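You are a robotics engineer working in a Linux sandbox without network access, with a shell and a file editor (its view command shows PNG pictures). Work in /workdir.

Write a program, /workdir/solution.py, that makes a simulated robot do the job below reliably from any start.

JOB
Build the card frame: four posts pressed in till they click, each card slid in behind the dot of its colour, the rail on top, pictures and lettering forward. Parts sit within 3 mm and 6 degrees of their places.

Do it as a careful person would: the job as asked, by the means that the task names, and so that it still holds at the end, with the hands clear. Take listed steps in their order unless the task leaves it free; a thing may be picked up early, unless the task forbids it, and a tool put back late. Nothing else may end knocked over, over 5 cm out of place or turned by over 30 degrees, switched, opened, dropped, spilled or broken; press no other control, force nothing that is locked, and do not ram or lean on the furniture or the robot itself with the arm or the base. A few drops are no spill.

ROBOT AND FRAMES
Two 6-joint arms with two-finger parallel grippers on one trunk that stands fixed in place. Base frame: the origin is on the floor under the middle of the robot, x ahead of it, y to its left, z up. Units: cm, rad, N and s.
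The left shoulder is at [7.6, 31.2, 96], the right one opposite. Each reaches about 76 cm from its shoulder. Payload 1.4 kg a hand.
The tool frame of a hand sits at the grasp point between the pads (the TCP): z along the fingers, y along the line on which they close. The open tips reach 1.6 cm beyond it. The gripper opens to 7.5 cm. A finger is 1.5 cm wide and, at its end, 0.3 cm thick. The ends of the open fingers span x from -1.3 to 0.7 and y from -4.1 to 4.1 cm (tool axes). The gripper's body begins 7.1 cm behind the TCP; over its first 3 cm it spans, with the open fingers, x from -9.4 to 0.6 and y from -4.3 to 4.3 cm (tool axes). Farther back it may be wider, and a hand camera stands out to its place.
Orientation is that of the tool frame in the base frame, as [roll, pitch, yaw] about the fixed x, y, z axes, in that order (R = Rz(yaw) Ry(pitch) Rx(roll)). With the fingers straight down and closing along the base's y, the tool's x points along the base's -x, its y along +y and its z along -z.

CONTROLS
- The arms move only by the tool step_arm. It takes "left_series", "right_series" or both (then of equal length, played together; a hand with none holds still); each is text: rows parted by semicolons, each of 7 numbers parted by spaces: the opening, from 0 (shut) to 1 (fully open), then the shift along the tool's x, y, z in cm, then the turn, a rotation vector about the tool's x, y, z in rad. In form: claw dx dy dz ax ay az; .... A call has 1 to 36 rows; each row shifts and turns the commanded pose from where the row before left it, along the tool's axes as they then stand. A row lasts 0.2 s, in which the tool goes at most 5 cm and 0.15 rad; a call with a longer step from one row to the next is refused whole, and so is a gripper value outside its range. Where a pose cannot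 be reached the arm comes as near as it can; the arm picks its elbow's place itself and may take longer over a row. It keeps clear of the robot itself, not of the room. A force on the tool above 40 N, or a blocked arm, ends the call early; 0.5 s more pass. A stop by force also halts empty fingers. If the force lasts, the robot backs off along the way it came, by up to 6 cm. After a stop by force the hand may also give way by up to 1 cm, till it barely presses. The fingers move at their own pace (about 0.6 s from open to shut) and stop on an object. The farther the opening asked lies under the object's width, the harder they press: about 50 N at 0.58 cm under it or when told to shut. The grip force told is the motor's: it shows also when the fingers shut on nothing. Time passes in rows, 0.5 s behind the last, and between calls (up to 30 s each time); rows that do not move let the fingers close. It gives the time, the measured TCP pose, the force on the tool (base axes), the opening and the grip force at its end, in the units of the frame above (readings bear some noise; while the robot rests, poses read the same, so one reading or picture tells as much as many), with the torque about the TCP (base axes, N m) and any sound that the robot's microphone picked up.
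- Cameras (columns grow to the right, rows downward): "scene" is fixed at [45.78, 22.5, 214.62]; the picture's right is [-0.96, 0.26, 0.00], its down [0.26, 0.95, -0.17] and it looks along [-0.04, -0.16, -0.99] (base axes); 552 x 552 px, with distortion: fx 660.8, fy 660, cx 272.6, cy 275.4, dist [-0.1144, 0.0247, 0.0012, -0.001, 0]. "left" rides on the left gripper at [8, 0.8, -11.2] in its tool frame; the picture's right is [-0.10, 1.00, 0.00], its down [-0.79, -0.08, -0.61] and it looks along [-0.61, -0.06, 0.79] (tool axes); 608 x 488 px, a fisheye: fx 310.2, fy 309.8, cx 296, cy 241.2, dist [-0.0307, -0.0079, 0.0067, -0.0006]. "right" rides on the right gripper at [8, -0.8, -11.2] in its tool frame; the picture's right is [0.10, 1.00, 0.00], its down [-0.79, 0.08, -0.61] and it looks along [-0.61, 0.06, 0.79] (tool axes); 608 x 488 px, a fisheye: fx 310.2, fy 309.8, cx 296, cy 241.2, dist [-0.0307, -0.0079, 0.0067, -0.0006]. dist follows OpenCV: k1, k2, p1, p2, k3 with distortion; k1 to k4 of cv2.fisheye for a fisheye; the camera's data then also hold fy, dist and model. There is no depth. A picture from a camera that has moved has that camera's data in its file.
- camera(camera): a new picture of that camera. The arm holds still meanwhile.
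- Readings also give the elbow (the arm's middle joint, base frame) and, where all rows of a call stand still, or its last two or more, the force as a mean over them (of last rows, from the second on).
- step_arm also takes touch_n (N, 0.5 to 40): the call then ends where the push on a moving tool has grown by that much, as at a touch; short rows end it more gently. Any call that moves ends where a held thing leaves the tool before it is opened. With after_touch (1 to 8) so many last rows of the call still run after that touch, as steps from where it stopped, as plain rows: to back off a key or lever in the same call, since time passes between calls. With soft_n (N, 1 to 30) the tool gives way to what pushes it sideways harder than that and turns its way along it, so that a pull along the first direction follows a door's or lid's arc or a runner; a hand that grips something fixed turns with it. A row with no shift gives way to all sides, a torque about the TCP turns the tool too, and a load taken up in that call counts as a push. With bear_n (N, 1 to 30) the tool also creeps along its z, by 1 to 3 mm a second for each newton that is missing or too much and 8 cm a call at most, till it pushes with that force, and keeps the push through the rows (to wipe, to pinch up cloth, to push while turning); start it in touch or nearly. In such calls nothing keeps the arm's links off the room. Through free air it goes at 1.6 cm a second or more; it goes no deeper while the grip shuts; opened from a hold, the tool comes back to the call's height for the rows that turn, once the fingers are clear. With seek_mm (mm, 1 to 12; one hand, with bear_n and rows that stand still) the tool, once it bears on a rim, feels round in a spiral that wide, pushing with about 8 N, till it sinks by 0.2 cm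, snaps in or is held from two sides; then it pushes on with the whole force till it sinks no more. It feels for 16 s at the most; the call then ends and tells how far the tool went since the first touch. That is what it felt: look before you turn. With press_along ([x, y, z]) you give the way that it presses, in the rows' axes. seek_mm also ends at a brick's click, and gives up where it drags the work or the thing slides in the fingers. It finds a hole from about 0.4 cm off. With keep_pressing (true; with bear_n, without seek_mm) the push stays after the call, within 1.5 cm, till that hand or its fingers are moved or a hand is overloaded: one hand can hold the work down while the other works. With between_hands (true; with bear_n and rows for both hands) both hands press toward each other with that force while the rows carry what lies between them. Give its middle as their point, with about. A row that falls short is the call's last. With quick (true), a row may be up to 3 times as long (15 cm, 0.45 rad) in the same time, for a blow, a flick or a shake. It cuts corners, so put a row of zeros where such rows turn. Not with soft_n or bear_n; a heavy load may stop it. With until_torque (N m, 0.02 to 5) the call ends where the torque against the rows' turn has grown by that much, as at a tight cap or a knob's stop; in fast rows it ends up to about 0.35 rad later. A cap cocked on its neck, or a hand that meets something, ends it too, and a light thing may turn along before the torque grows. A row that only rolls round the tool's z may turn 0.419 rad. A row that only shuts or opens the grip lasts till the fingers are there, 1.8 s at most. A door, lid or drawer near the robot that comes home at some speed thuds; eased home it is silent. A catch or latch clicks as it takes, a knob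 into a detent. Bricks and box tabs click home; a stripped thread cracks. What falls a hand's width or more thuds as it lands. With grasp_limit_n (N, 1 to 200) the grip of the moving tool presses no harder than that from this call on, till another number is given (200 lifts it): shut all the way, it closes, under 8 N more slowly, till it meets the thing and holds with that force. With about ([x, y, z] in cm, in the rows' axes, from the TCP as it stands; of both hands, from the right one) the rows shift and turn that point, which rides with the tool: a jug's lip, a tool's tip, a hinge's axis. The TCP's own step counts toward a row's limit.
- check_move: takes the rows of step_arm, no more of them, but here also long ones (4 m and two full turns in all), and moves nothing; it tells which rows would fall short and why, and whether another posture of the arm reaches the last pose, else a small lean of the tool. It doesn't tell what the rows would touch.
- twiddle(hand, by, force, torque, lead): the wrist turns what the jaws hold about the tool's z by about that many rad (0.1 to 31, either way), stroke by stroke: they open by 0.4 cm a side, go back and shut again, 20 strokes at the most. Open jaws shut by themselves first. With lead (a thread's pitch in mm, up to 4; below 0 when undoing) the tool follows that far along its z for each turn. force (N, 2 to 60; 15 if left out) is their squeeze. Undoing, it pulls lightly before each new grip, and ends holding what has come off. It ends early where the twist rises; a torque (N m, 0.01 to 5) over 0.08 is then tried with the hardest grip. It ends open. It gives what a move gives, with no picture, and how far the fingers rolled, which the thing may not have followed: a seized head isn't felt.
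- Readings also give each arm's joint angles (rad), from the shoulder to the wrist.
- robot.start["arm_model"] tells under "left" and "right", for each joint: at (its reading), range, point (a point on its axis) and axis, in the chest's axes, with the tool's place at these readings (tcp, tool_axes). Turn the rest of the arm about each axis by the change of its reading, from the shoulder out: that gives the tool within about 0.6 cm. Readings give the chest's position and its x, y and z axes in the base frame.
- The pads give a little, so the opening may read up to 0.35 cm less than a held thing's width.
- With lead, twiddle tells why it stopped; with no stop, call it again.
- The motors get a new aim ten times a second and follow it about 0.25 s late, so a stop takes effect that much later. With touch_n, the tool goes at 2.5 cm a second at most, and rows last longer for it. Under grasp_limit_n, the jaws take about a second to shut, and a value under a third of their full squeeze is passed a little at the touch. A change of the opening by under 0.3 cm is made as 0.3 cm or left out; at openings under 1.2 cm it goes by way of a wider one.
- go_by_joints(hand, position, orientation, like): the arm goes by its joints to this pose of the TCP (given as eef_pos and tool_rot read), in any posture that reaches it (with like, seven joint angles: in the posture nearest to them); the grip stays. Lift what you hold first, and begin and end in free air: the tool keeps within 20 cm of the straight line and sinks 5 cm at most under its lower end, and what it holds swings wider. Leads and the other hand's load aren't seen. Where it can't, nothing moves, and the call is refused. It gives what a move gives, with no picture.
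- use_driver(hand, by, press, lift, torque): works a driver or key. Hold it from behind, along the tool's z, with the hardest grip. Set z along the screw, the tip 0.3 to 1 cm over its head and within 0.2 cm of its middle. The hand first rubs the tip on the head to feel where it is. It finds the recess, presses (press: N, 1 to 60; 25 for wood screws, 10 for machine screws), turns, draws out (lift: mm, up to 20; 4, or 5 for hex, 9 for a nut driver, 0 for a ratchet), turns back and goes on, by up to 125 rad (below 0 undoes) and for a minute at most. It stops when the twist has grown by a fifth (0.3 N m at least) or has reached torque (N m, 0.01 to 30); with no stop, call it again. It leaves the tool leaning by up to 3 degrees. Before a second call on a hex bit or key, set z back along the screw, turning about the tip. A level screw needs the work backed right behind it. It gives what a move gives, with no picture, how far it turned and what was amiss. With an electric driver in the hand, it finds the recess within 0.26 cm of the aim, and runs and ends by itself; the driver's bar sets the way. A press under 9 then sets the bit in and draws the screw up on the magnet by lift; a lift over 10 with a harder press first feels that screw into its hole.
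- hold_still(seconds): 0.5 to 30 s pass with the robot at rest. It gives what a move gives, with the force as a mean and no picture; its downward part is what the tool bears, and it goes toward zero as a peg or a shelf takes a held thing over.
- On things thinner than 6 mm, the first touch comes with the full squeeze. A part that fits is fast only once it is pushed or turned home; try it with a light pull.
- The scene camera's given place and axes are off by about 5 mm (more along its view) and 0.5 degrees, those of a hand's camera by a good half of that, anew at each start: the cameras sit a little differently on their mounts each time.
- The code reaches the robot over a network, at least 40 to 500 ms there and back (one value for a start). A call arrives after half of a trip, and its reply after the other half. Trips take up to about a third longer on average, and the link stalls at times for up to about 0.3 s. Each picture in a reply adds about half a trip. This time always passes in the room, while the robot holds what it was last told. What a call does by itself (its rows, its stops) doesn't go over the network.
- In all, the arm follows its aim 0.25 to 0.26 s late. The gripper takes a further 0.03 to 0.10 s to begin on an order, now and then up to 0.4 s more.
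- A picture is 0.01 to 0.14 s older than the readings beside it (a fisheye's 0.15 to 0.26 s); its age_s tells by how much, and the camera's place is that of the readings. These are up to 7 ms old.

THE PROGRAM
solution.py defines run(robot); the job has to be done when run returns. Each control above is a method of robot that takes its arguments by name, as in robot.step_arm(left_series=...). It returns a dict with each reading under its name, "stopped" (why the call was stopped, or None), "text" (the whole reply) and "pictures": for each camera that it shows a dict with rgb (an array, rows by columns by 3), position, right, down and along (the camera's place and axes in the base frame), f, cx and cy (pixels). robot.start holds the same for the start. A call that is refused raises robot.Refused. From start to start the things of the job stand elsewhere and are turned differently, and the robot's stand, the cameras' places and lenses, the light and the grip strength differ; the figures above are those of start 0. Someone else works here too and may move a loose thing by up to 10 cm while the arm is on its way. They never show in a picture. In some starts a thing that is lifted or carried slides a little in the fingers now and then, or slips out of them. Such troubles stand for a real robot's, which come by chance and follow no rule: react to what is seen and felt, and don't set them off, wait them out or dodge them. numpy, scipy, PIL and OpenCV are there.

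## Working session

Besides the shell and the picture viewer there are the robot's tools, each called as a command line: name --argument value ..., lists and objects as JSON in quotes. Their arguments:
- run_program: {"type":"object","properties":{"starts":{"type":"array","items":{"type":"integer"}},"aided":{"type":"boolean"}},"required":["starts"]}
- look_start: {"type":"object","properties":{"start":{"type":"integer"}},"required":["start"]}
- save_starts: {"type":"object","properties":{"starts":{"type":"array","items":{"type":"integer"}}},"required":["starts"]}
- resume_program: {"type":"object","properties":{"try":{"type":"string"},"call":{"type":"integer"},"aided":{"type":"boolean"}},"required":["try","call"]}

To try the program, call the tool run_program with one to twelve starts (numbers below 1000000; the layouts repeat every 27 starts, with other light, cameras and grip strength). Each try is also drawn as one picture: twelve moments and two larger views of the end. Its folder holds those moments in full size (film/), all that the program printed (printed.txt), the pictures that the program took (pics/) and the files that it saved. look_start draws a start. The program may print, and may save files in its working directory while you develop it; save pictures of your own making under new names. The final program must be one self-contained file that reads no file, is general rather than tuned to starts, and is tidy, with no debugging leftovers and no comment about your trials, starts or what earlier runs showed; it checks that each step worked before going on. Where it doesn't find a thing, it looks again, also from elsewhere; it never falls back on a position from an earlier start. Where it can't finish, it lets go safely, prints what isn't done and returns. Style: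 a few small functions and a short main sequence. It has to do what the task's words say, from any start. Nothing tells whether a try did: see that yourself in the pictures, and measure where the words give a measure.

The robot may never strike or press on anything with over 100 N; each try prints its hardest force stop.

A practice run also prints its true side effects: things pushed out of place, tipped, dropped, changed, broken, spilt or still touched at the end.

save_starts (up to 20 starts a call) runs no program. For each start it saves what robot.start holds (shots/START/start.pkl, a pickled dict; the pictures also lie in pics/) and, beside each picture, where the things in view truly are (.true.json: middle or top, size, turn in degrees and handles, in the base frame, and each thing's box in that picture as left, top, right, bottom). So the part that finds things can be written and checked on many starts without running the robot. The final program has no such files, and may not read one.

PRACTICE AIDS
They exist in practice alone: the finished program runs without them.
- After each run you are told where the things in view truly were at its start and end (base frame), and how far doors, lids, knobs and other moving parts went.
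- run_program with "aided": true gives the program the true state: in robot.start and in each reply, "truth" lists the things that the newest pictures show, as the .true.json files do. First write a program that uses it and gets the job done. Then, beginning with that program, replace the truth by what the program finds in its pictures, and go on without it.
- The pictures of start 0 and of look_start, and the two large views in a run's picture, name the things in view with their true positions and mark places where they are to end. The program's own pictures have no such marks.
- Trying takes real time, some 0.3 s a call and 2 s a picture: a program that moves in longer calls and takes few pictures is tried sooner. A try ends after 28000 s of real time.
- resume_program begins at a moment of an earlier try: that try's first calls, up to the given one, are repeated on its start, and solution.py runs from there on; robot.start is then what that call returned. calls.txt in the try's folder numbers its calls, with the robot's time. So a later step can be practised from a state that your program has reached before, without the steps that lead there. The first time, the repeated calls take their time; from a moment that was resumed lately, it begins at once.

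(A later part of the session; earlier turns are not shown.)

run_program --starts '[536,537,538,539,540,541,542,543,544,545,546,547]'

```text
start 536: the program ran to its end; ended at 785 s after 381 calls; force stops 0; side effects: none; picture: runs/056_start536/film.png
truly, at the start (base frame, cm): frame base middle [58.9, 1.7, 76.1], turned -102.0 degrees; prize card middle [57.5, -26.3, 81.1], turned -93.0 degrees; prize card middle [51.6, -23.5, 81.1], turned -93.0 degrees; prize card middle [45.5, -25.6, 81.1], turned -93.0 degrees; frame rail middle [47.3, 4.9, 75.8], turned -97.0 degrees; grooved post middle [44.4, 29.6, 82.4], turned -86.0 degrees; grooved post middle [54.3, 30.3, 82.4], turned -86.0 degrees; grooved post middle [44.8, 24.0, 82.4], turned -86.0 degrees; grooved post middle [54.7, 24.8, 82.4], turned -86.0 degrees; card holder middle [51.6, -24.7, 76.3], turned -93.0 degrees; post holder middle [49.6, 27.2, 76.1], turned -86.0 degrees
truly, at the end (base frame, cm): frame base middle [43.8, -0.9, 76.1], turned -94.0 degrees; prize card middle [44.3, 7.5, 82.3], turned -93.0 degrees; prize card middle [43.9, -1.0, 82.3], turned -94.0 degrees; prize card middle [43.3, -9.2, 82.3], turned -94.0 degrees; frame rail middle [43.9, -0.9, 88.5], turned -94.0 degrees; grooved post middle [44.6, 11.7, 82.5], turned 86.0 degrees; grooved post middle [43.0, -13.5, 82.5], turned -93.0 degrees; grooved post middle [44.1, 3.3, 82.5], turned -93.0 degrees; grooved post middle [43.6, -5.1, 82.5], turned -93.0 degrees; post holder middle [49.5, 27.2, 76.1], turned -86.0 degrees; card holder middle [49.8, -25.6, 76.3], turned -111.0 degrees
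truly, parts that move: battery tester test button slides from 0 (shut) to 3 (open) mm: -0 at the start, -0 to -0 on the way, -0 at the end; paint mixer run button slides from 0 (shut) to 3 (open) mm: -0 at the start, -0 to -0 on the way, -0 at the end; tag printer clear button slides from 0 (shut) to 3 (open) mm: -0 at the start, -0 to -0 on the way, -0 at the end; tag printer print button slides from 0 (shut) to 3 (open) mm: -0 at the start, -0 to -0 on the way, -0 at the end; tag printer o button slides from 0 (shut) to 3 (open) mm: -0 at the start, -0 to -0 on the way, -0 at the end; tag printer r button slides from 0 (shut) to 3 (open) mm: -0 at the start, -0 to -0 on the way, -0 at the end; tag printer s button slides from 0 (shut) to 3 (open) mm: -0 at the start, -0 to -0 on the way, -0 at the end
Setback: the left arm was stopped (stopped in row 7 (left hand): the held thing left the tool; the commanded pose is now the measured one)

start 537: the program ran to its end; ended at 541 s after 278 calls; force stops 0; side effects: none; picture: runs/056_start537/film.png
truly, at the start (base frame, cm): frame base middle [42.9, -13.5, 76.1], turned -102.0 degrees; prize card middle [45.9, -40.6, 81.1], turned -93.0 degrees; prize card middle [40.0, -37.9, 81.1], turned -93.0 degrees; prize card middle [33.9, -40.0, 81.1], turned -93.0 degrees; frame rail middle [30.0, -9.4, 75.8], turned -81.0 degrees; grooved post middle [33.8, 15.6, 82.4], turned -84.0 degrees; grooved post middle [43.7, 16.7, 82.4], turned -84.0 degrees; grooved post middle [34.4, 10.1, 82.4], turned -84.0 degrees; grooved post middle [44.3, 11.1, 82.4], turned -84.0 degrees; card holder middle [40.0, -39.1, 76.3], turned -93.0 degrees; transfer coaster middle [56.5, 43.0, 76.0], turned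 -3.0 degrees; transfer coaster middle [56.5, 43.0, 75.3], turned 3.0 degrees; block battery middle [53.5, -28.5, 75.8], turned -90.0 degrees; sponge middle [56.5, 28.0, 76.5]; post holder middle [39.0, 13.4, 76.1], turned -84.0 degrees; battery tester test button middle [57.7, -19.0, 77.8], slid to -0.0 (shut 0.0, open 0.3)
truly, at the end (base frame, cm): frame base middle [42.8, -13.5, 76.1], turned -102.0 degrees; prize card middle [44.6, -5.3, 82.3], turned -102.0 degrees; prize card middle [42.8, -13.5, 82.3], turned -102.0 degrees; prize card middle [41.1, -21.7, 82.3], turned -102.0 degrees; frame rail middle [42.9, -13.5, 88.5], turned -102.0 degrees; grooved post middle [42.0, -17.6, 82.5], turned -102.0 degrees; grooved post middle [40.2, -25.8, 82.5], turned -102.0 degrees; grooved post middle [43.7, -9.4, 82.5], turned -102.0 degrees; grooved post middle [45.5, -1.2, 82.5], turned -102.0 degrees; card holder middle [40.0, -39.1, 76.3], turned -93.0 degrees; plastic drawer tag middle [52.0, -46.0, 75.3], turned -90.0 degrees; plastic drawer tag middle [52.0, -38.0, 75.3], turned -90.0 degrees; tag printer print button middle [57.4, -49.8, 78.8], slid to -0.0 (shut 0.0, open 0.3); transfer coaster middle [56.5, 43.0, 76.0], turned -3.0 degrees; tag printer clear button middle [57.4, -38.2, 78.8], slid to -0.0 (shut 0.0, open 0.3); transfer coaster middle [56.5, 43.0, 75.3], turned 3.0 degrees
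truly, parts that move: battery tester test button slides from 0 (shut) to 3 (open) mm: -0 at the start, -0 to -0 on the way, -0 at the end; tag printer print button slides from 0 (shut) to 3 (open) mm: -0 at the start, -0 to -0 on the way, -0 at the end; tag printer clear button slides from 0 (shut) to 3 (open) mm: -0 at the start, -0 to -0 on the way, -0 at the end; card scanner scan button slides from 0 (shut) to 3 (open) mm: -0 at the start, -0 to -0 on the way, -0 at the end; tag printer m button slides from 0 (shut) to 3 (open) mm: -0 at the start, -0 to -0 on the way, -0 at the end; tag printer o button slides from 0 (shut) to 3 (open) mm: -0 at the start, -0 to -0 on the way, -0 at the end; tag printer r button slides from 0 (shut) to 3 (open) mm: -0 at the start, -0 to -0 on the way, -0 at the end

start 538: the program ran to its end; ended at 563 s after 284 calls; force stops 0; side effects: none; picture: runs/056_start538/film.png
truly, at the start (base frame, cm): frame base middle [52.3, -1.4, 76.1], turned 104.0 degrees; prize card middle [51.7, -31.5, 81.1], turned -79.0 degrees; prize card middle [45.3, -30.3, 81.1], turned -79.0 degrees; prize card middle [39.9, -33.8, 81.1], turned -79.0 degrees; frame rail middle [39.5, -1.8, 75.8], turned -99.0 degrees; grooved post middle [42.7, 25.8, 82.4], turned -100.0 degrees; grooved post middle [52.6, 24.0, 82.4], turned -100.0 degrees; grooved post middle [41.8, 20.3, 82.4], turned -100.0 degrees; grooved post middle [51.6, 18.5, 82.4], turned -100.0 degrees; card holder middle [45.6, -31.5, 76.3], turned -79.0 degrees; post holder middle [47.2, 22.1, 76.1], turned -100.0 degrees; plastic drawer tag middle [62.0, -36.0, 75.3], turned -90.0 degrees; quarter coin middle [64.3, -48.4, 75.5], turned 4.0 degrees
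truly, at the end (base frame, cm): frame base middle [38.8, -1.1, 76.1], turned 89.0 degrees; prize card middle [38.6, -9.4, 82.3], turned 89.0 degrees; prize card middle [38.8, -1.1, 82.3], turned 89.0 degrees; prize card middle [39.0, 7.3, 82.3], turned 89.0 degrees; frame rail middle [38.8, -1.1, 88.5], turned 89.0 degrees; grooved post middle [38.9, 3.1, 82.5], turned 89.0 degrees; grooved post middle [38.7, -5.3, 82.5], turned -91.0 degrees; grooved post middle [39.1, 11.5, 82.5], turned 89.0 degrees; grooved post middle [38.5, -13.7, 82.5], turned -91.0 degrees; card holder middle [45.6, -31.5, 76.3], turned -79.0 degrees; post holder middle [47.2, 22.2, 76.1], turned -100.0 degrees
truly, parts that move: battery tester test button slides from 0 (shut) to 3 (open) mm: -0 at the start, -0 to -0 on the way, -0 at the end; tag printer clear button slides from 0 (shut) to 3 (open) mm: -0 at the start, -0 to -0 on the way, -0 at the end; paint mixer run button slides from 0 (shut) to 3 (open) mm: -0 at the start, -0 to -0 on the way, -0 at the end; tag printer print button slides from 0 (shut) to 3 (open) mm: -0 at the start, -0 to -0 on the way, -0 at the end; tag printer r button slides from 0 (shut) to 3 (open) mm: -0 at the start, -0 to -0 on the way, -0 at the end; tag printer o button slides from 0 (shut) to 3 (open) mm: -0 at the start, -0 to -0 on the way, -0 at the end

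start 539: the program ran to its end; ended at 677 s after 371 calls; force stops 0; side effects: none; picture: runs/056_start539/film.png
truly, at the start (base frame, cm): frame base middle [53.3, -9.5, 76.1], turned -75.0 degrees; prize card middle [54.9, -36.5, 81.1], turned -81.0 degrees; prize card middle [48.6, -35.2, 81.1], turned -81.0 degrees; prize card middle [43.1, -38.5, 81.1], turned -81.0 degrees; frame rail middle [38.1, -10.6, 75.8], turned -93.0 degrees; grooved post middle [45.0, 24.2, 82.4], turned -118.0 degrees; grooved post middle [53.8, 19.5, 82.4], turned -118.0 degrees; grooved post middle [42.4, 19.2, 82.4], turned -118.0 degrees; grooved post middle [51.2, 14.6, 82.4], turned -118.0 degrees; card holder middle [48.8, -36.3, 76.3], turned -81.0 degrees; post holder middle [48.1, 19.4, 76.1], turned -118.0 degrees; block battery middle [63.5, -23.5, 75.8], turned -90.0 degrees; battery tester test button middle [67.7, -14.0, 77.8], slid to -0.0 (shut 0.0, open 0.3); plastic drawer tag middle [62.0, -33.0, 75.3], turned -90.0 degrees; colored pencil middle [69.0, 1.4, 83.3], turned 0.0 degrees; colored pencil middle [71.5, -2.9, 83.3], turned 0.0 degrees
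truly, at the end (base frame, cm): frame base middle [37.9, -11.6, 76.1], turned -90.0 degrees; prize card middle [37.9, -3.2, 82.3], turned -90.0 degrees; prize card middle [37.9, -11.6, 82.3], turned -89.0 degrees; prize card middle [38.0, -20.0, 82.3], turned -90.0 degrees; frame rail middle [38.0, -11.7, 88.5], turned -90.0 degrees; grooved post middle [37.9, 1.0, 82.5], turned 90.0 degrees; grooved post middle [38.0, -15.8, 82.5], turned 90.0 degrees; grooved post middle [37.9, -7.4, 82.5], turned 90.0 degrees; grooved post middle [38.0, -24.2, 82.5], turned -90.0 degrees; card holder middle [48.8, -36.3, 76.3], turned -81.0 degrees; post holder middle [48.1, 19.3, 76.1], turned -118.0 degrees
truly, parts that move: battery tester test button slides from 0 (shut) to 3 (open) mm: -0 at the start, -0 to -0 on the way, -0 at the end; tag printer clear button slides from 0 (shut) to 3 (open) mm: -0 at the start, -0 to -0 on the way, -0 at the end; tag printer print button slides from 0 (shut) to 3 (open) mm: -0 at the start, -0 to -0 on the way, -0 at the end; tag printer o button slides from 0 (shut) to 3 (open) mm: -0 at the start, -0 to -0 on the way, -0 at the end; tag printer r button slides from 0 (shut) to 3 (open) mm: -0 at the start, -0 to -0 on the way, -0 at the end; mixer cup turns from 0 (shut) to 360 (open) degrees: 0 at the start, 0 to 0 on the way, 0 at the end; paint mixer run button slides from 0 (shut) to 3 (open) mm: -0 at the start, -0 to -0 on the way, -0 at the end
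Setback: the rail is not where it was
Setback: the rail is not where it was
Setback: the rail is not where it was
Setback: the rail is not where it was
Setback: the rail is not where it was

start 540: the program ran to its end; ended at 530 s after 296 calls; force stops 0; side effects: none; picture: runs/056_start540/film.png
truly, at the start (base frame, cm): frame base middle [52.6, -1.5, 76.1], turned 96.0 degrees; prize card middle [52.3, -27.3, 81.1], turned -87.0 degrees; prize card middle [46.2, -25.2, 81.1], turned -87.0 degrees; prize card middle [40.3, -27.9, 81.1], turned -87.0 degrees; frame rail middle [38.9, -1.0, 75.8], turned -87.0 degrees; grooved post middle [43.0, 25.7, 82.4], turned -97.0 degrees; grooved post middle [53.0, 24.6, 82.4], turned -97.0 degrees; grooved post middle [42.4, 20.2, 82.4], turned -97.0 degrees; grooved post middle [52.3, 19.0, 82.4], turned -97.0 degrees; card holder middle [46.3, -26.4, 76.3], turned -87.0 degrees; block battery middle [63.5, -18.5, 75.8], turned -90.0 degrees; post holder middle [47.7, 22.4, 76.1], turned -97.0 degrees; plastic drawer tag middle [62.0, -28.0, 75.3], turned -90.0 degrees; battery tester test button middle [67.7, -9.0, 77.8], slid to -0.0 (shut 0.0, open 0.3); block battery middle [68.5, -18.5, 75.8], turned -90.0 degrees; tag printer clear button middle [67.4, -28.2, 78.8], slid to -0.0 (shut 0.0, open 0.3)
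truly, at the end (base frame, cm): frame base middle [39.1, 0.7, 76.1], turned 89.0 degrees; prize card middle [38.9, -7.8, 82.3], turned 89.0 degrees; prize card middle [39.1, 0.6, 82.3], turned 89.0 degrees; prize card middle [39.2, 9.0, 82.3], turned 89.0 degrees; frame rail middle [39.1, 0.7, 88.5], turned 89.0 degrees; grooved post middle [39.1, 4.8, 82.5], turned -90.0 degrees; grooved post middle [39.0, -3.5, 82.5], turned -91.0 degrees; grooved post middle [39.3, 13.2, 82.5], turned -91.0 degrees; grooved post middle [38.9, -11.9, 82.5], turned -90.0 degrees; card holder middle [46.3, -26.4, 76.3], turned -87.0 degrees; post holder middle [47.7, 22.4, 76.1], turned -97.0 degrees
truly, parts that move: battery tester test button slides from 0 (shut) to 3 (open) mm: -0 at the start, -0 to -0 on the way, -0 at the end; tag printer clear button slides from 0 (shut) to 3 (open) mm: -0 at the start, -0 to -0 on the way, -0 at the end; heat press power switch turns from 0 (shut) to 50 (open) degrees: -0 at the start, -0 to -0 on the way, -0 at the end; paint mixer run button slides from 0 (shut) to 3 (open) mm: -0 at the start, -0 to -0 on the way, -0 at the end; tag printer print button slides from 0 (shut) to 3 (open) mm: -0 at the start, -0 to -0 on the way, -0 at the end; tag printer o button slides from 0 (shut) to 3 (open) mm: -0 at the start, -0 to -0 on the way, -0 at the end; tag printer m button slides from 0 (shut) to 3 (open) mm: -0 at the start, -0 to -0 on the way, -0 at the end

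start 541: the program ran to its end; ended at 576 s after 302 calls; force stops 0; side effects: none; picture: runs/056_start541/film.png
truly, at the start (base frame, cm): frame base middle [44.0, 6.1, 76.1], turned -95.0 degrees; prize card middle [52.1, -22.2, 81.1], turned -93.0 degrees; prize card middle [46.2, -19.5, 81.1], turned -93.0 degrees; prize card middle [40.1, -21.7, 81.1], turned -93.0 degrees; frame rail middle [34.0, 3.2, 75.8], turned -98.0 degrees; grooved post middle [39.9, 38.2, 82.4], turned -115.0 degrees; grooved post middle [49.0, 34.1, 82.4], turned -115.0 degrees; grooved post middle [37.6, 33.1, 82.4], turned -115.0 degrees; grooved post middle [46.7, 29.0, 82.4], turned -115.0 degrees; card holder middle [46.1, -20.7, 76.3], turned -93.0 degrees; post holder middle [43.3, 33.6, 76.1], turned -115.0 degrees; block battery middle [58.5, -8.5, 75.8], turned -90.0 degrees; plastic drawer tag middle [57.0, -18.0, 75.3], turned -90.0 degrees; battery tester test button middle [62.7, 1.0, 77.8], slid to -0.0 (shut 0.0, open 0.3); tag printer clear button middle [62.4, -18.2, 78.8], slid to -0.0 (shut 0.0, open 0.3); block battery middle [63.5, -8.5, 75.8], turned -90.0 degrees
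truly, at the end (base frame, cm): frame base middle [33.7, 1.7, 76.1], turned -95.0 degrees; prize card middle [34.4, 10.0, 82.3], turned -95.0 degrees; prize card middle [33.7, 1.7, 82.3], turned -95.0 degrees; prize card middle [33.0, -6.8, 82.3], turned -95.0 degrees; frame rail middle [33.7, 1.7, 88.5], turned -95.0 degrees; grooved post middle [34.0, 5.9, 82.5], turned -94.0 degrees; grooved post middle [33.4, -2.5, 82.5], turned -95.0 degrees; grooved post middle [34.7, 14.2, 82.5], turned -94.0 degrees; grooved post middle [32.7, -10.9, 82.5], turned -95.0 degrees; post holder middle [43.3, 33.6, 76.1], turned -115.0 degrees; card holder middle [46.1, -20.7, 76.3], turned -93.0 degrees; nickel coin middle [59.3, -45.6, 75.5], turned -3.0 degrees; quarter coin middle [59.3, -42.0, 75.5], turned -174.0 degrees; quarter coin middle [59.3, -38.4, 75.5], turned 4.0 degrees
truly, parts that move: battery tester test button slides from 0 (shut) to 3 (open) mm: -0 at the start, -0 to -0 on the way, -0 at the end; tag printer clear button slides from 0 (shut) to 3 (open) mm: -0 at the start, -0 to -0 on the way, -0 at the end; tag printer m button slides from 0 (shut) to 3 (open) mm: -0 at the start, -0 to -0 on the way, -0 at the end; mixer cup turns from 0 (shut) to 360 (open) degrees: 0 at the start, 0 to 0 on the way, 0 at the end; tag printer print button slides from 0 (shut) to 3 (open) mm: -0 at the start, -0 to -0 on the way, -0 at the end; tag printer r button slides from 0 (shut) to 3 (open) mm: -0 at the start, -0 to -0 on the way, -0 at the end; tag printer o button slides from 0 (shut) to 3 (open) mm: -0 at the start, -0 to -0 on the way, -0 at the end; tag printer s button slides from 0 (shut) to 3 (open) mm: -0 at the start, -0 to -0 on the way, -0 at the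 end

start 542: the program ran to its end; ended at 628 s after 345 calls; force stops 0; side effects: none; picture: runs/056_start542/film.png
truly, at the start (base frame, cm): frame base middle [46.5, 6.4, 76.1], turned -87.0 degrees; prize card middle [46.2, -21.9, 81.1], turned -103.0 degrees; prize card middle [41.0, -18.2, 81.1], turned -103.0 degrees; prize card middle [34.6, -19.2, 81.1], turned -103.0 degrees; frame rail middle [34.1, 6.9, 75.8], turned -82.0 degrees; grooved post middle [38.0, 35.7, 82.4], turned -103.0 degrees; grooved post middle [47.7, 33.4, 82.4], turned -103.0 degrees; grooved post middle [36.7, 30.2, 82.4], turned -103.0 degrees; grooved post middle [46.4, 28.0, 82.4], turned -103.0 degrees; post holder middle [42.2, 31.8, 76.1], turned -103.0 degrees; card holder middle [40.7, -19.4, 76.3], turned -103.0 degrees; colored pencil middle [64.0, 16.4, 83.3], turned 0.0 degrees; block battery middle [58.5, -8.5, 75.8], turned -90.0 degrees; cased trading card middle [61.0, 27.5, 75.3], turned -90.0 degrees; plastic drawer tag middle [57.0, -18.0, 75.3], turned -90.0 degrees; cased trading card middle [61.0, 36.0, 75.3], turned -91.0 degrees
truly, at the end (base frame, cm): frame base middle [33.6, 5.2, 76.1], turned -87.0 degrees; prize card middle [33.1, 13.6, 82.3], turned -87.0 degrees; prize card middle [33.5, 5.2, 82.3], turned -87.0 degrees; prize card middle [34.0, -3.2, 82.3], turned -87.0 degrees; frame rail middle [33.6, 5.1, 88.5], turned -87.0 degrees; grooved post middle [34.2, -7.4, 82.5], turned -87.0 degrees; grooved post middle [32.9, 17.7, 82.5], turned 92.0 degrees; grooved post middle [33.8, 1.0, 82.5], turned -87.0 degrees; grooved post middle [33.4, 9.3, 82.5], turned 93.0 degrees; post holder middle [42.2, 31.8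, 76.1], turned -103.0 degrees; card holder middle [40.7, -19.4, 76.3], turned -103.0 degrees; nickel coin middle [59.3, -45.6, 75.5], turned -3.0 degrees; quarter coin middle [59.3, -42.0, 75.5], turned -174.0 degrees; quarter coin middle [59.3, -38.4, 75.5], turned 4.0 degrees; sponge middle [61.5, 48.0, 76.5]
truly, parts that move: battery tester test button slides from 0 (shut) to 3 (open) mm: -0 at the start, -0 to -0 on the way, -0 at the end; tag printer clear button slides from 0 (shut) to 3 (open) mm: -0 at the start, -0 to -0 on the way, -0 at the end; tag printer m button slides from 0 (shut) to 3 (open) mm: -0 at the start, -0 to -0 on the way, -0 at the end; paint mixer run button slides from 0 (shut) to 3 (open) mm: -0 at the start, -0 to -0 on the way, -0 at the end; mixer cup turns from 0 (shut) to 360 (open) degrees: 0 at the start, 0 to 0 on the way, 0 at the end; tag printer print button slides from 0 (shut) to 3 (open) mm: -0 at the start, -0 to -0 on the way, -0 at the end; tag printer r button slides from 0 (shut) to 3 (open) mm: -0 at the start, -0 to -0 on the way, -0 at the end; tag printer o button slides from 0 (shut) to 3 (open) mm: -0 at the start, -0 to -0 on the way, -0 at the end

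start 543: the program ran to its end; ended at 604 s after 333 calls; force stops 0; side effects: none; picture: runs/056_start543/film.png
truly, at the start (base frame, cm): frame base middle [50.0, 7.1, 76.1], turned -95.0 degrees; prize card middle [56.9, -17.6, 81.1], turned -93.0 degrees; prize card middle [51.0, -14.8, 81.1], turned -93.0 degrees; prize card middle [44.9, -16.8, 81.1], turned -93.0 degrees; frame rail middle [38.7, 8.4, 75.8], turned -85.0 degrees; grooved post middle [39.9, 36.9, 82.4], turned -83.0 degrees; grooved post middle [49.8, 38.1, 82.4], turned -83.0 degrees; grooved post middle [40.6, 31.3, 82.4], turned -83.0 degrees; grooved post middle [50.5, 32.5, 82.4], turned -83.0 degrees; post holder middle [45.2, 34.7, 76.1], turned -83.0 degrees; card holder middle [51.0, -16.0, 76.3], turned -93.0 degrees; quarter coin middle [64.3, -42.0, 75.5], turned -174.0 degrees; quarter coin middle [64.3, -38.4, 75.5], turned 4.0 degrees; nickel coin middle [64.3, -45.6, 75.5], turned -3.0 degrees; plastic drawer tag middle [62.0, -26.0, 75.3], turned -90.0 degrees; coin dish middle [66.5, -42.0, 75.7], turned -90.0 degrees
truly, at the end (base frame, cm): frame base middle [39.0, 7.5, 76.1], turned -86.0 degrees; prize card middle [38.3, 15.9, 82.3], turned -86.0 degrees; prize card middle [39.0, 7.4, 82.3], turned -86.0 degrees; prize card middle [39.6, -0.9, 82.3], turned -86.0 degrees; frame rail middle [39.0, 7.4, 88.5], turned -86.0 degrees; grooved post middle [39.9, -5.1, 82.5], turned -85.0 degrees; grooved post middle [38.0, 20.0, 82.5], turned -86.0 degrees; grooved post middle [39.3, 3.3, 82.5], turned -86.0 degrees; grooved post middle [38.7, 11.6, 82.5], turned -85.0 degrees; post holder middle [45.2, 34.7, 76.1], turned -83.0 degrees
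truly, parts that move: battery tester test button slides from 0 (shut) to 3 (open) mm: -0 at the start, -0 to -0 on the way, -0 at the end; tag printer clear button slides from 0 (shut) to 3 (open) mm: -0 at the start, -0 to -0 on the way, -0 at the end; tag printer m button slides from 0 (shut) to 3 (open) mm: -0 at the start, -0 to -0 on the way, -0 at the end; paint mixer run button slides from 0 (shut) to 3 (open) mm: -0 at the start, -0 to -0 on the way, -0 at the end; mixer cup turns from 0 (shut) to 360 (open) degrees: 0 at the start, 0 to 0 on the way, 0 at the end; tag printer o button slides from 0 (shut) to 3 (open) mm: -0 at the start, -0 to -0 on the way, -0 at the end; tag printer r button slides from 0 (shut) to 3 (open) mm: -0 at the start, -0 to -0 on the way, -0 at the end

start 544: the program ran to its end; ended at 403 s after 256 calls; force stops 0; side effects: none; picture: runs/056_start544/film.png
truly, at the start (base frame, cm): frame base middle [46.3, -3.1, 76.1], turned -91.0 degrees; prize card middle [49.1, -33.3, 81.1], turned -103.0 degrees; prize card middle [43.8, -29.6, 81.1], turned -103.0 degrees; prize card middle [37.5, -30.5, 81.1], turned -103.0 degrees; frame rail middle [33.4, -2.2, 75.8], turned -97.0 degrees; grooved post middle [35.2, 26.1, 82.4], turned -99.0 degrees; grooved post middle [45.1, 24.6, 82.4], turned -99.0 degrees; grooved post middle [34.3, 20.5, 82.4], turned -99.0 degrees; grooved post middle [44.2, 19.0, 82.4], turned -99.0 degrees; post holder middle [39.7, 22.5, 76.1], turned -99.0 degrees; card holder middle [43.6, -30.7, 76.3], turned -103.0 degrees; block battery middle [58.5, -18.5, 75.8], turned -90.0 degrees; plastic drawer tag middle [57.0, -28.0, 75.3], turned -90.0 degrees; battery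 tester test button middle [62.7, -9.0, 77.8], slid to -0.0 (shut 0.0, open 0.3); colored pencil middle [64.0, 6.4, 83.3], turned 0.0 degrees; block battery middle [63.5, -18.5, 75.8], turned -90.0 degrees
truly, at the end (base frame, cm): frame base middle [41.2, -2.9, 76.1], turned -97.0 degrees; prize card middle [42.2, 5.4, 82.3], turned -97.0 degrees; prize card middle [41.3, -2.8, 82.3], turned -97.0 degrees; prize card middle [40.3, -11.1, 82.3], turned -97.0 degrees; frame rail middle [41.2, -2.8, 88.5], turned -97.0 degrees; grooved post middle [39.7, -15.4, 82.5], turned -97.0 degrees; grooved post middle [42.8, 9.6, 82.5], turned 83.0 degrees; grooved post middle [40.7, -7.0, 82.5], turned -97.0 degrees; grooved post middle [41.7, 1.3, 82.5], turned -97.0 degrees; card holder middle [43.6, -30.7, 76.3], turned -103.0 degrees; post holder middle [39.7, 22.5, 76.1], turned -99.0 degrees; plastic drawer tag middle [57.0, -36.0, 75.3], turned -90.0 degrees; quarter coin middle [59.3, -48.4, 75.5], turned 4.0 degrees; quarter coin middle [59.3, -52.0, 75.5], turned -174.0 degrees; nickel coin middle [59.3, -55.6, 75.5], turned -3.0 degrees; tag printer print button middle [62.4, -39.8, 78.8], slid to -0.0 (shut 0.0, open 0.3)
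truly, parts that move: battery tester test button slides from 0 (shut) to 3 (open) mm: -0 at the start, -0 to -0 on the way, -0 at the end; tag printer clear button slides from 0 (shut) to 3 (open) mm: -0 at the start, -0 to -0 on the way, -0 at the end; tag printer print button slides from 0 (shut) to 3 (open) mm: -0 at the start, -0 to -0 on the way, -0 at the end; tag printer m button slides from 0 (shut) to 3 (open) mm: -0 at the start, -0 to -0 on the way, -0 at the end; tag printer r button slides from 0 (shut) to 3 (open) mm: -0 at the start, -0 to -0 on the way, -0 at the end; tag printer s button slides from 0 (shut) to 3 (open) mm: -0 at the start, -0 to -0 on the way, -0 at the end; tag printer o button slides from 0 (shut) to 3 (open) mm: -0 at the start, -0 to -0 on the way, -0 at the end

start 545: the program ran to its end; ended at 471 s after 288 calls; force stops 0; side effects: none; picture: runs/056_start545/film.png
truly, at the start (base frame, cm): frame base middle [52.2, -3.5, 76.1], turned -98.0 degrees; prize card middle [50.7, -28.6, 81.1], turned -83.0 degrees; prize card middle [44.4, -26.9, 81.1], turned -83.0 degrees; prize card middle [38.8, -30.0, 81.1], turned -83.0 degrees; frame rail middle [36.8, -3.8, 75.8], turned -92.0 degrees; grooved post middle [42.2, 25.0, 82.4], turned -78.0 degrees; grooved post middle [52.0, 27.1, 82.4], turned -78.0 degrees; grooved post middle [43.3, 19.5, 82.4], turned -78.0 degrees; grooved post middle [53.1, 21.6, 82.4], turned -78.0 degrees; card holder middle [44.6, -28.1, 76.3], turned -83.0 degrees; block battery middle [63.5, -18.5, 75.8], turned -90.0 degrees; battery tester test button middle [67.7, -9.0, 77.8], slid to -0.0 (shut 0.0, open 0.3); plastic drawer tag middle [62.0, -28.0,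 75.3], turned -90.0 degrees; post holder middle [47.7, 23.3, 76.1], turned -78.0 degrees; colored pencil middle [69.0, 6.4, 83.3], turned 0.0 degrees; block battery middle [68.5, -18.5, 75.8], turned -90.0 degrees
truly, at the end (base frame, cm): frame base middle [37.6, -4.7, 76.1], turned -89.0 degrees; prize card middle [37.4, 3.6, 82.3], turned -88.0 degrees; prize card middle [37.7, -4.6, 82.3], turned -88.0 degrees; prize card middle [37.9, -13.0, 82.3], turned -88.0 degrees; frame rail middle [37.6, -4.7, 88.5], turned -88.0 degrees; grooved post middle [37.5, -0.5, 82.5], turned -88.0 degrees; grooved post middle [37.8, -8.9, 82.5], turned -88.0 degrees; grooved post middle [37.3, 7.9, 82.5], turned -89.0 degrees; grooved post middle [38.0, -17.3, 82.5], turned -89.0 degrees; card holder middle [44.6, -28.1, 76.3], turned -83.0 degrees; post holder middle [47.6, 23.3, 76.1], turned -78.0 degrees
truly, parts that move: battery tester test button slides from 0 (shut) to 3 (open) mm: -0 at the start, -0 to -0 on the way, -0 at the end; tag printer clear button slides from 0 (shut) to 3 (open) mm: -0 at the start, -0 to -0 on the way, -0 at the end; paint mixer run button slides from 0 (shut) to 3 (open) mm: -0 at the start, -0 to -0 on the way, -0 at the end; card scanner scan button slides from 0 (shut) to 3 (open) mm: -0 at the start, -0 to -0 on the way, -0 at the end; tag printer print button slides from 0 (shut) to 3 (open) mm: -0 at the start, -0 to -0 on the way, -0 at the end; tag printer m button slides from 0 (shut) to 3 (open) mm: -0 at the start, -0 to -0 on the way, -0 at the end; tag printer o button slides from 0 (shut) to 3 (open) mm: -0 at the start, -0 to -0 on the way, -0 at the end

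start 546: the program ran to its end; ended at 497 s after 270 calls; force stops 0; side effects: none; picture: runs/056_start546/film.png
truly, at the start (base frame, cm): frame base middle [52.5, -2.4, 76.1], turned -93.0 degrees; prize card middle [53.8, -32.7, 81.1], turned -97.0 degrees; prize card middle [48.2, -29.6, 81.1], turned -97.0 degrees; prize card middle [41.9, -31.3, 81.1], turned -97.0 degrees; frame rail middle [37.7, -6.5, 75.8], turned -89.0 degrees; grooved post middle [42.0, 24.9, 82.4], turned -100.0 degrees; grooved post middle [51.8, 23.1, 82.4], turned -100.0 degrees; grooved post middle [41.0, 19.4, 82.4], turned -100.0 degrees; grooved post middle [50.8, 17.6, 82.4], turned -100.0 degrees; card holder middle [48.0, -30.8, 76.3], turned -97.0 degrees; block battery middle [63.5, -18.5, 75.8], turned -90.0 degrees; post holder middle [46.4, 21.2, 76.1], turned -100.0 degrees; battery tester test button middle [67.7, -9.0, 77.8], slid to -0.0 (shut 0.0, open 0.3); plastic drawer tag middle [62.0, -28.0, 75.3], turned -90.0 degrees; colored pencil middle [69.0, 6.4, 83.3], turned 0.0 degrees; block battery middle [68.5, -18.5, 75.8], turned -90.0 degrees
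truly, at the end (base frame, cm): frame base middle [39.0, -0.6, 76.1], turned -92.0 degrees; prize card middle [39.3, 7.9, 82.3], turned -92.0 degrees; prize card middle [39.0, -0.5, 82.3], turned -92.0 degrees; prize card middle [38.8, -8.9, 82.3], turned -91.0 degrees; frame rail middle [39.0, -0.5, 88.5], turned -92.0 degrees; grooved post middle [38.6, -13.1, 82.5], turned -92.0 degrees; grooved post middle [38.9, -4.8, 82.5], turned -91.0 degrees; grooved post middle [39.1, 3.6, 82.5], turned -92.0 degrees; grooved post middle [39.4, 12.0, 82.5], turned -92.0 degrees; card holder middle [48.0, -30.8, 76.3], turned -97.0 degrees; post holder middle [46.4, 21.2, 76.1], turned -100.0 degrees
truly, parts that move: battery tester test button slides from 0 (shut) to 3 (open) mm: -0 at the start, -0 to -0 on the way, -0 at the end; tag printer clear button slides from 0 (shut) to 3 (open) mm: -0 at the start, -0 to -0 on the way, -0 at the end; paint mixer run button slides from 0 (shut) to 3 (open) mm: -0 at the start, -0 to -0 on the way, -0 at the end; tag printer print button slides from 0 (shut) to 3 (open) mm: -0 at the start, -0 to -0 on the way, -0 at the end; tag printer r button slides from 0 (shut) to 3 (open) mm: -0 at the start, -0 to -0 on the way, -0 at the end; tag printer o button slides from 0 (shut) to 3 (open) mm: -0 at the start, -0 to -0 on the way, -0 at the end; tag printer s button slides from 0 (shut) to 3 (open) mm: -0 at the start, -0 to -0 on the way, -0 at the end; heat press power switch turns from 0 (shut) to 50 (open) degrees: -0 at the start, -0 to -0 on the way, -0 at the end

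start 547: the program ran to its end; ended at 501 s after 263 calls; force stops 0; side effects: none; picture: runs/056_start547/film.png
truly, at the start (base frame, cm): frame base middle [41.9, -14.2, 76.1], turned -81.0 degrees; prize card middle [42.9, -38.9, 81.1], turned -80.0 degrees; prize card middle [36.6, -37.6, 81.1], turned -80.0 degrees; prize card middle [31.1, -41.0, 81.1], turned -80.0 degrees; frame rail middle [30.3, -11.1, 75.8], turned -97.0 degrees; grooved post middle [36.4, 13.5, 82.4], turned -89.0 degrees; grooved post middle [46.4, 13.6, 82.4], turned -89.0 degrees; grooved post middle [36.5, 7.9, 82.4], turned -89.0 degrees; grooved post middle [46.5, 8.0, 82.4], turned -89.0 degrees; transfer coaster middle [56.5, 43.0, 76.0], turned -3.0 degrees; card holder middle [36.8, -38.7, 76.3], turned -80.0 degrees; transfer coaster middle [56.5, 43.0, 75.3], turned 3.0 degrees; sponge middle [56.5, 28.0, 76.5]; block battery middle [53.5, -28.5, 75.8], turned -90.0 degrees; paint mixer run button middle [60.2, 54.5, 79.3], slid to -0.0 (shut 0.0, open 0.3); battery tester test button middle [57.7, -19.0, 77.8], slid to -0.0 (shut 0.0, open 0.3)
truly, at the end (base frame, cm): frame base middle [41.9, -14.2, 76.1], turned -81.0 degrees; prize card middle [40.5, -5.9, 82.3], turned -81.0 degrees; prize card middle [41.9, -14.3, 82.3], turned -81.0 degrees; prize card middle [43.2, -22.6, 82.3], turned -81.0 degrees; frame rail middle [41.9, -14.2, 88.5], turned -81.0 degrees; grooved post middle [39.9, -1.8, 82.5], turned -81.0 degrees; grooved post middle [43.9, -26.6, 82.5], turned -80.0 degrees; grooved post middle [41.2, -10.1, 82.5], turned -81.0 degrees; grooved post middle [42.5, -18.4, 82.5], turned -80.0 degrees; card holder middle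 [36.8, -38.7, 76.3], turned -80.0 degrees; plastic drawer tag middle [52.0, -46.0, 75.3], turned -90.0 degrees; plastic drawer tag middle [52.0, -38.0, 75.3], turned -90.0 degrees; tag printer print button middle [57.4, -49.8, 78.8], slid to -0.0 (shut 0.0, open 0.3); transfer coaster middle [56.5, 43.0, 76.0], turned -3.0 degrees; tag printer clear button middle [57.4, -38.2, 78.8], slid to -0.0 (shut 0.0, open 0.3); quarter coin middle [54.3, -58.4, 75.5], turned 4.0 degrees
truly, parts that move: paint mixer run button slides from 0 (shut) to 3 (open) mm: -0 at the start, -0 to -0 on the way, -0 at the end; battery tester test button slides from 0 (shut) to 3 (open) mm: -0 at the start, -0 to -0 on the way, -0 at the end; tag printer print button slides from 0 (shut) to 3 (open) mm: -0 at the start, -0 to -0 on the way, -0 at the end; tag printer clear button slides from 0 (shut) to 3 (open) mm: -0 at the start, -0 to -0 on the way, -0 at the end; tag printer m button slides from 0 (shut) to 3 (open) mm: -0 at the start, -0 to -0 on the way, -0 at the end; tag printer o button slides from 0 (shut) to 3 (open) mm: -0 at the start, -0 to -0 on the way, -0 at the end
```

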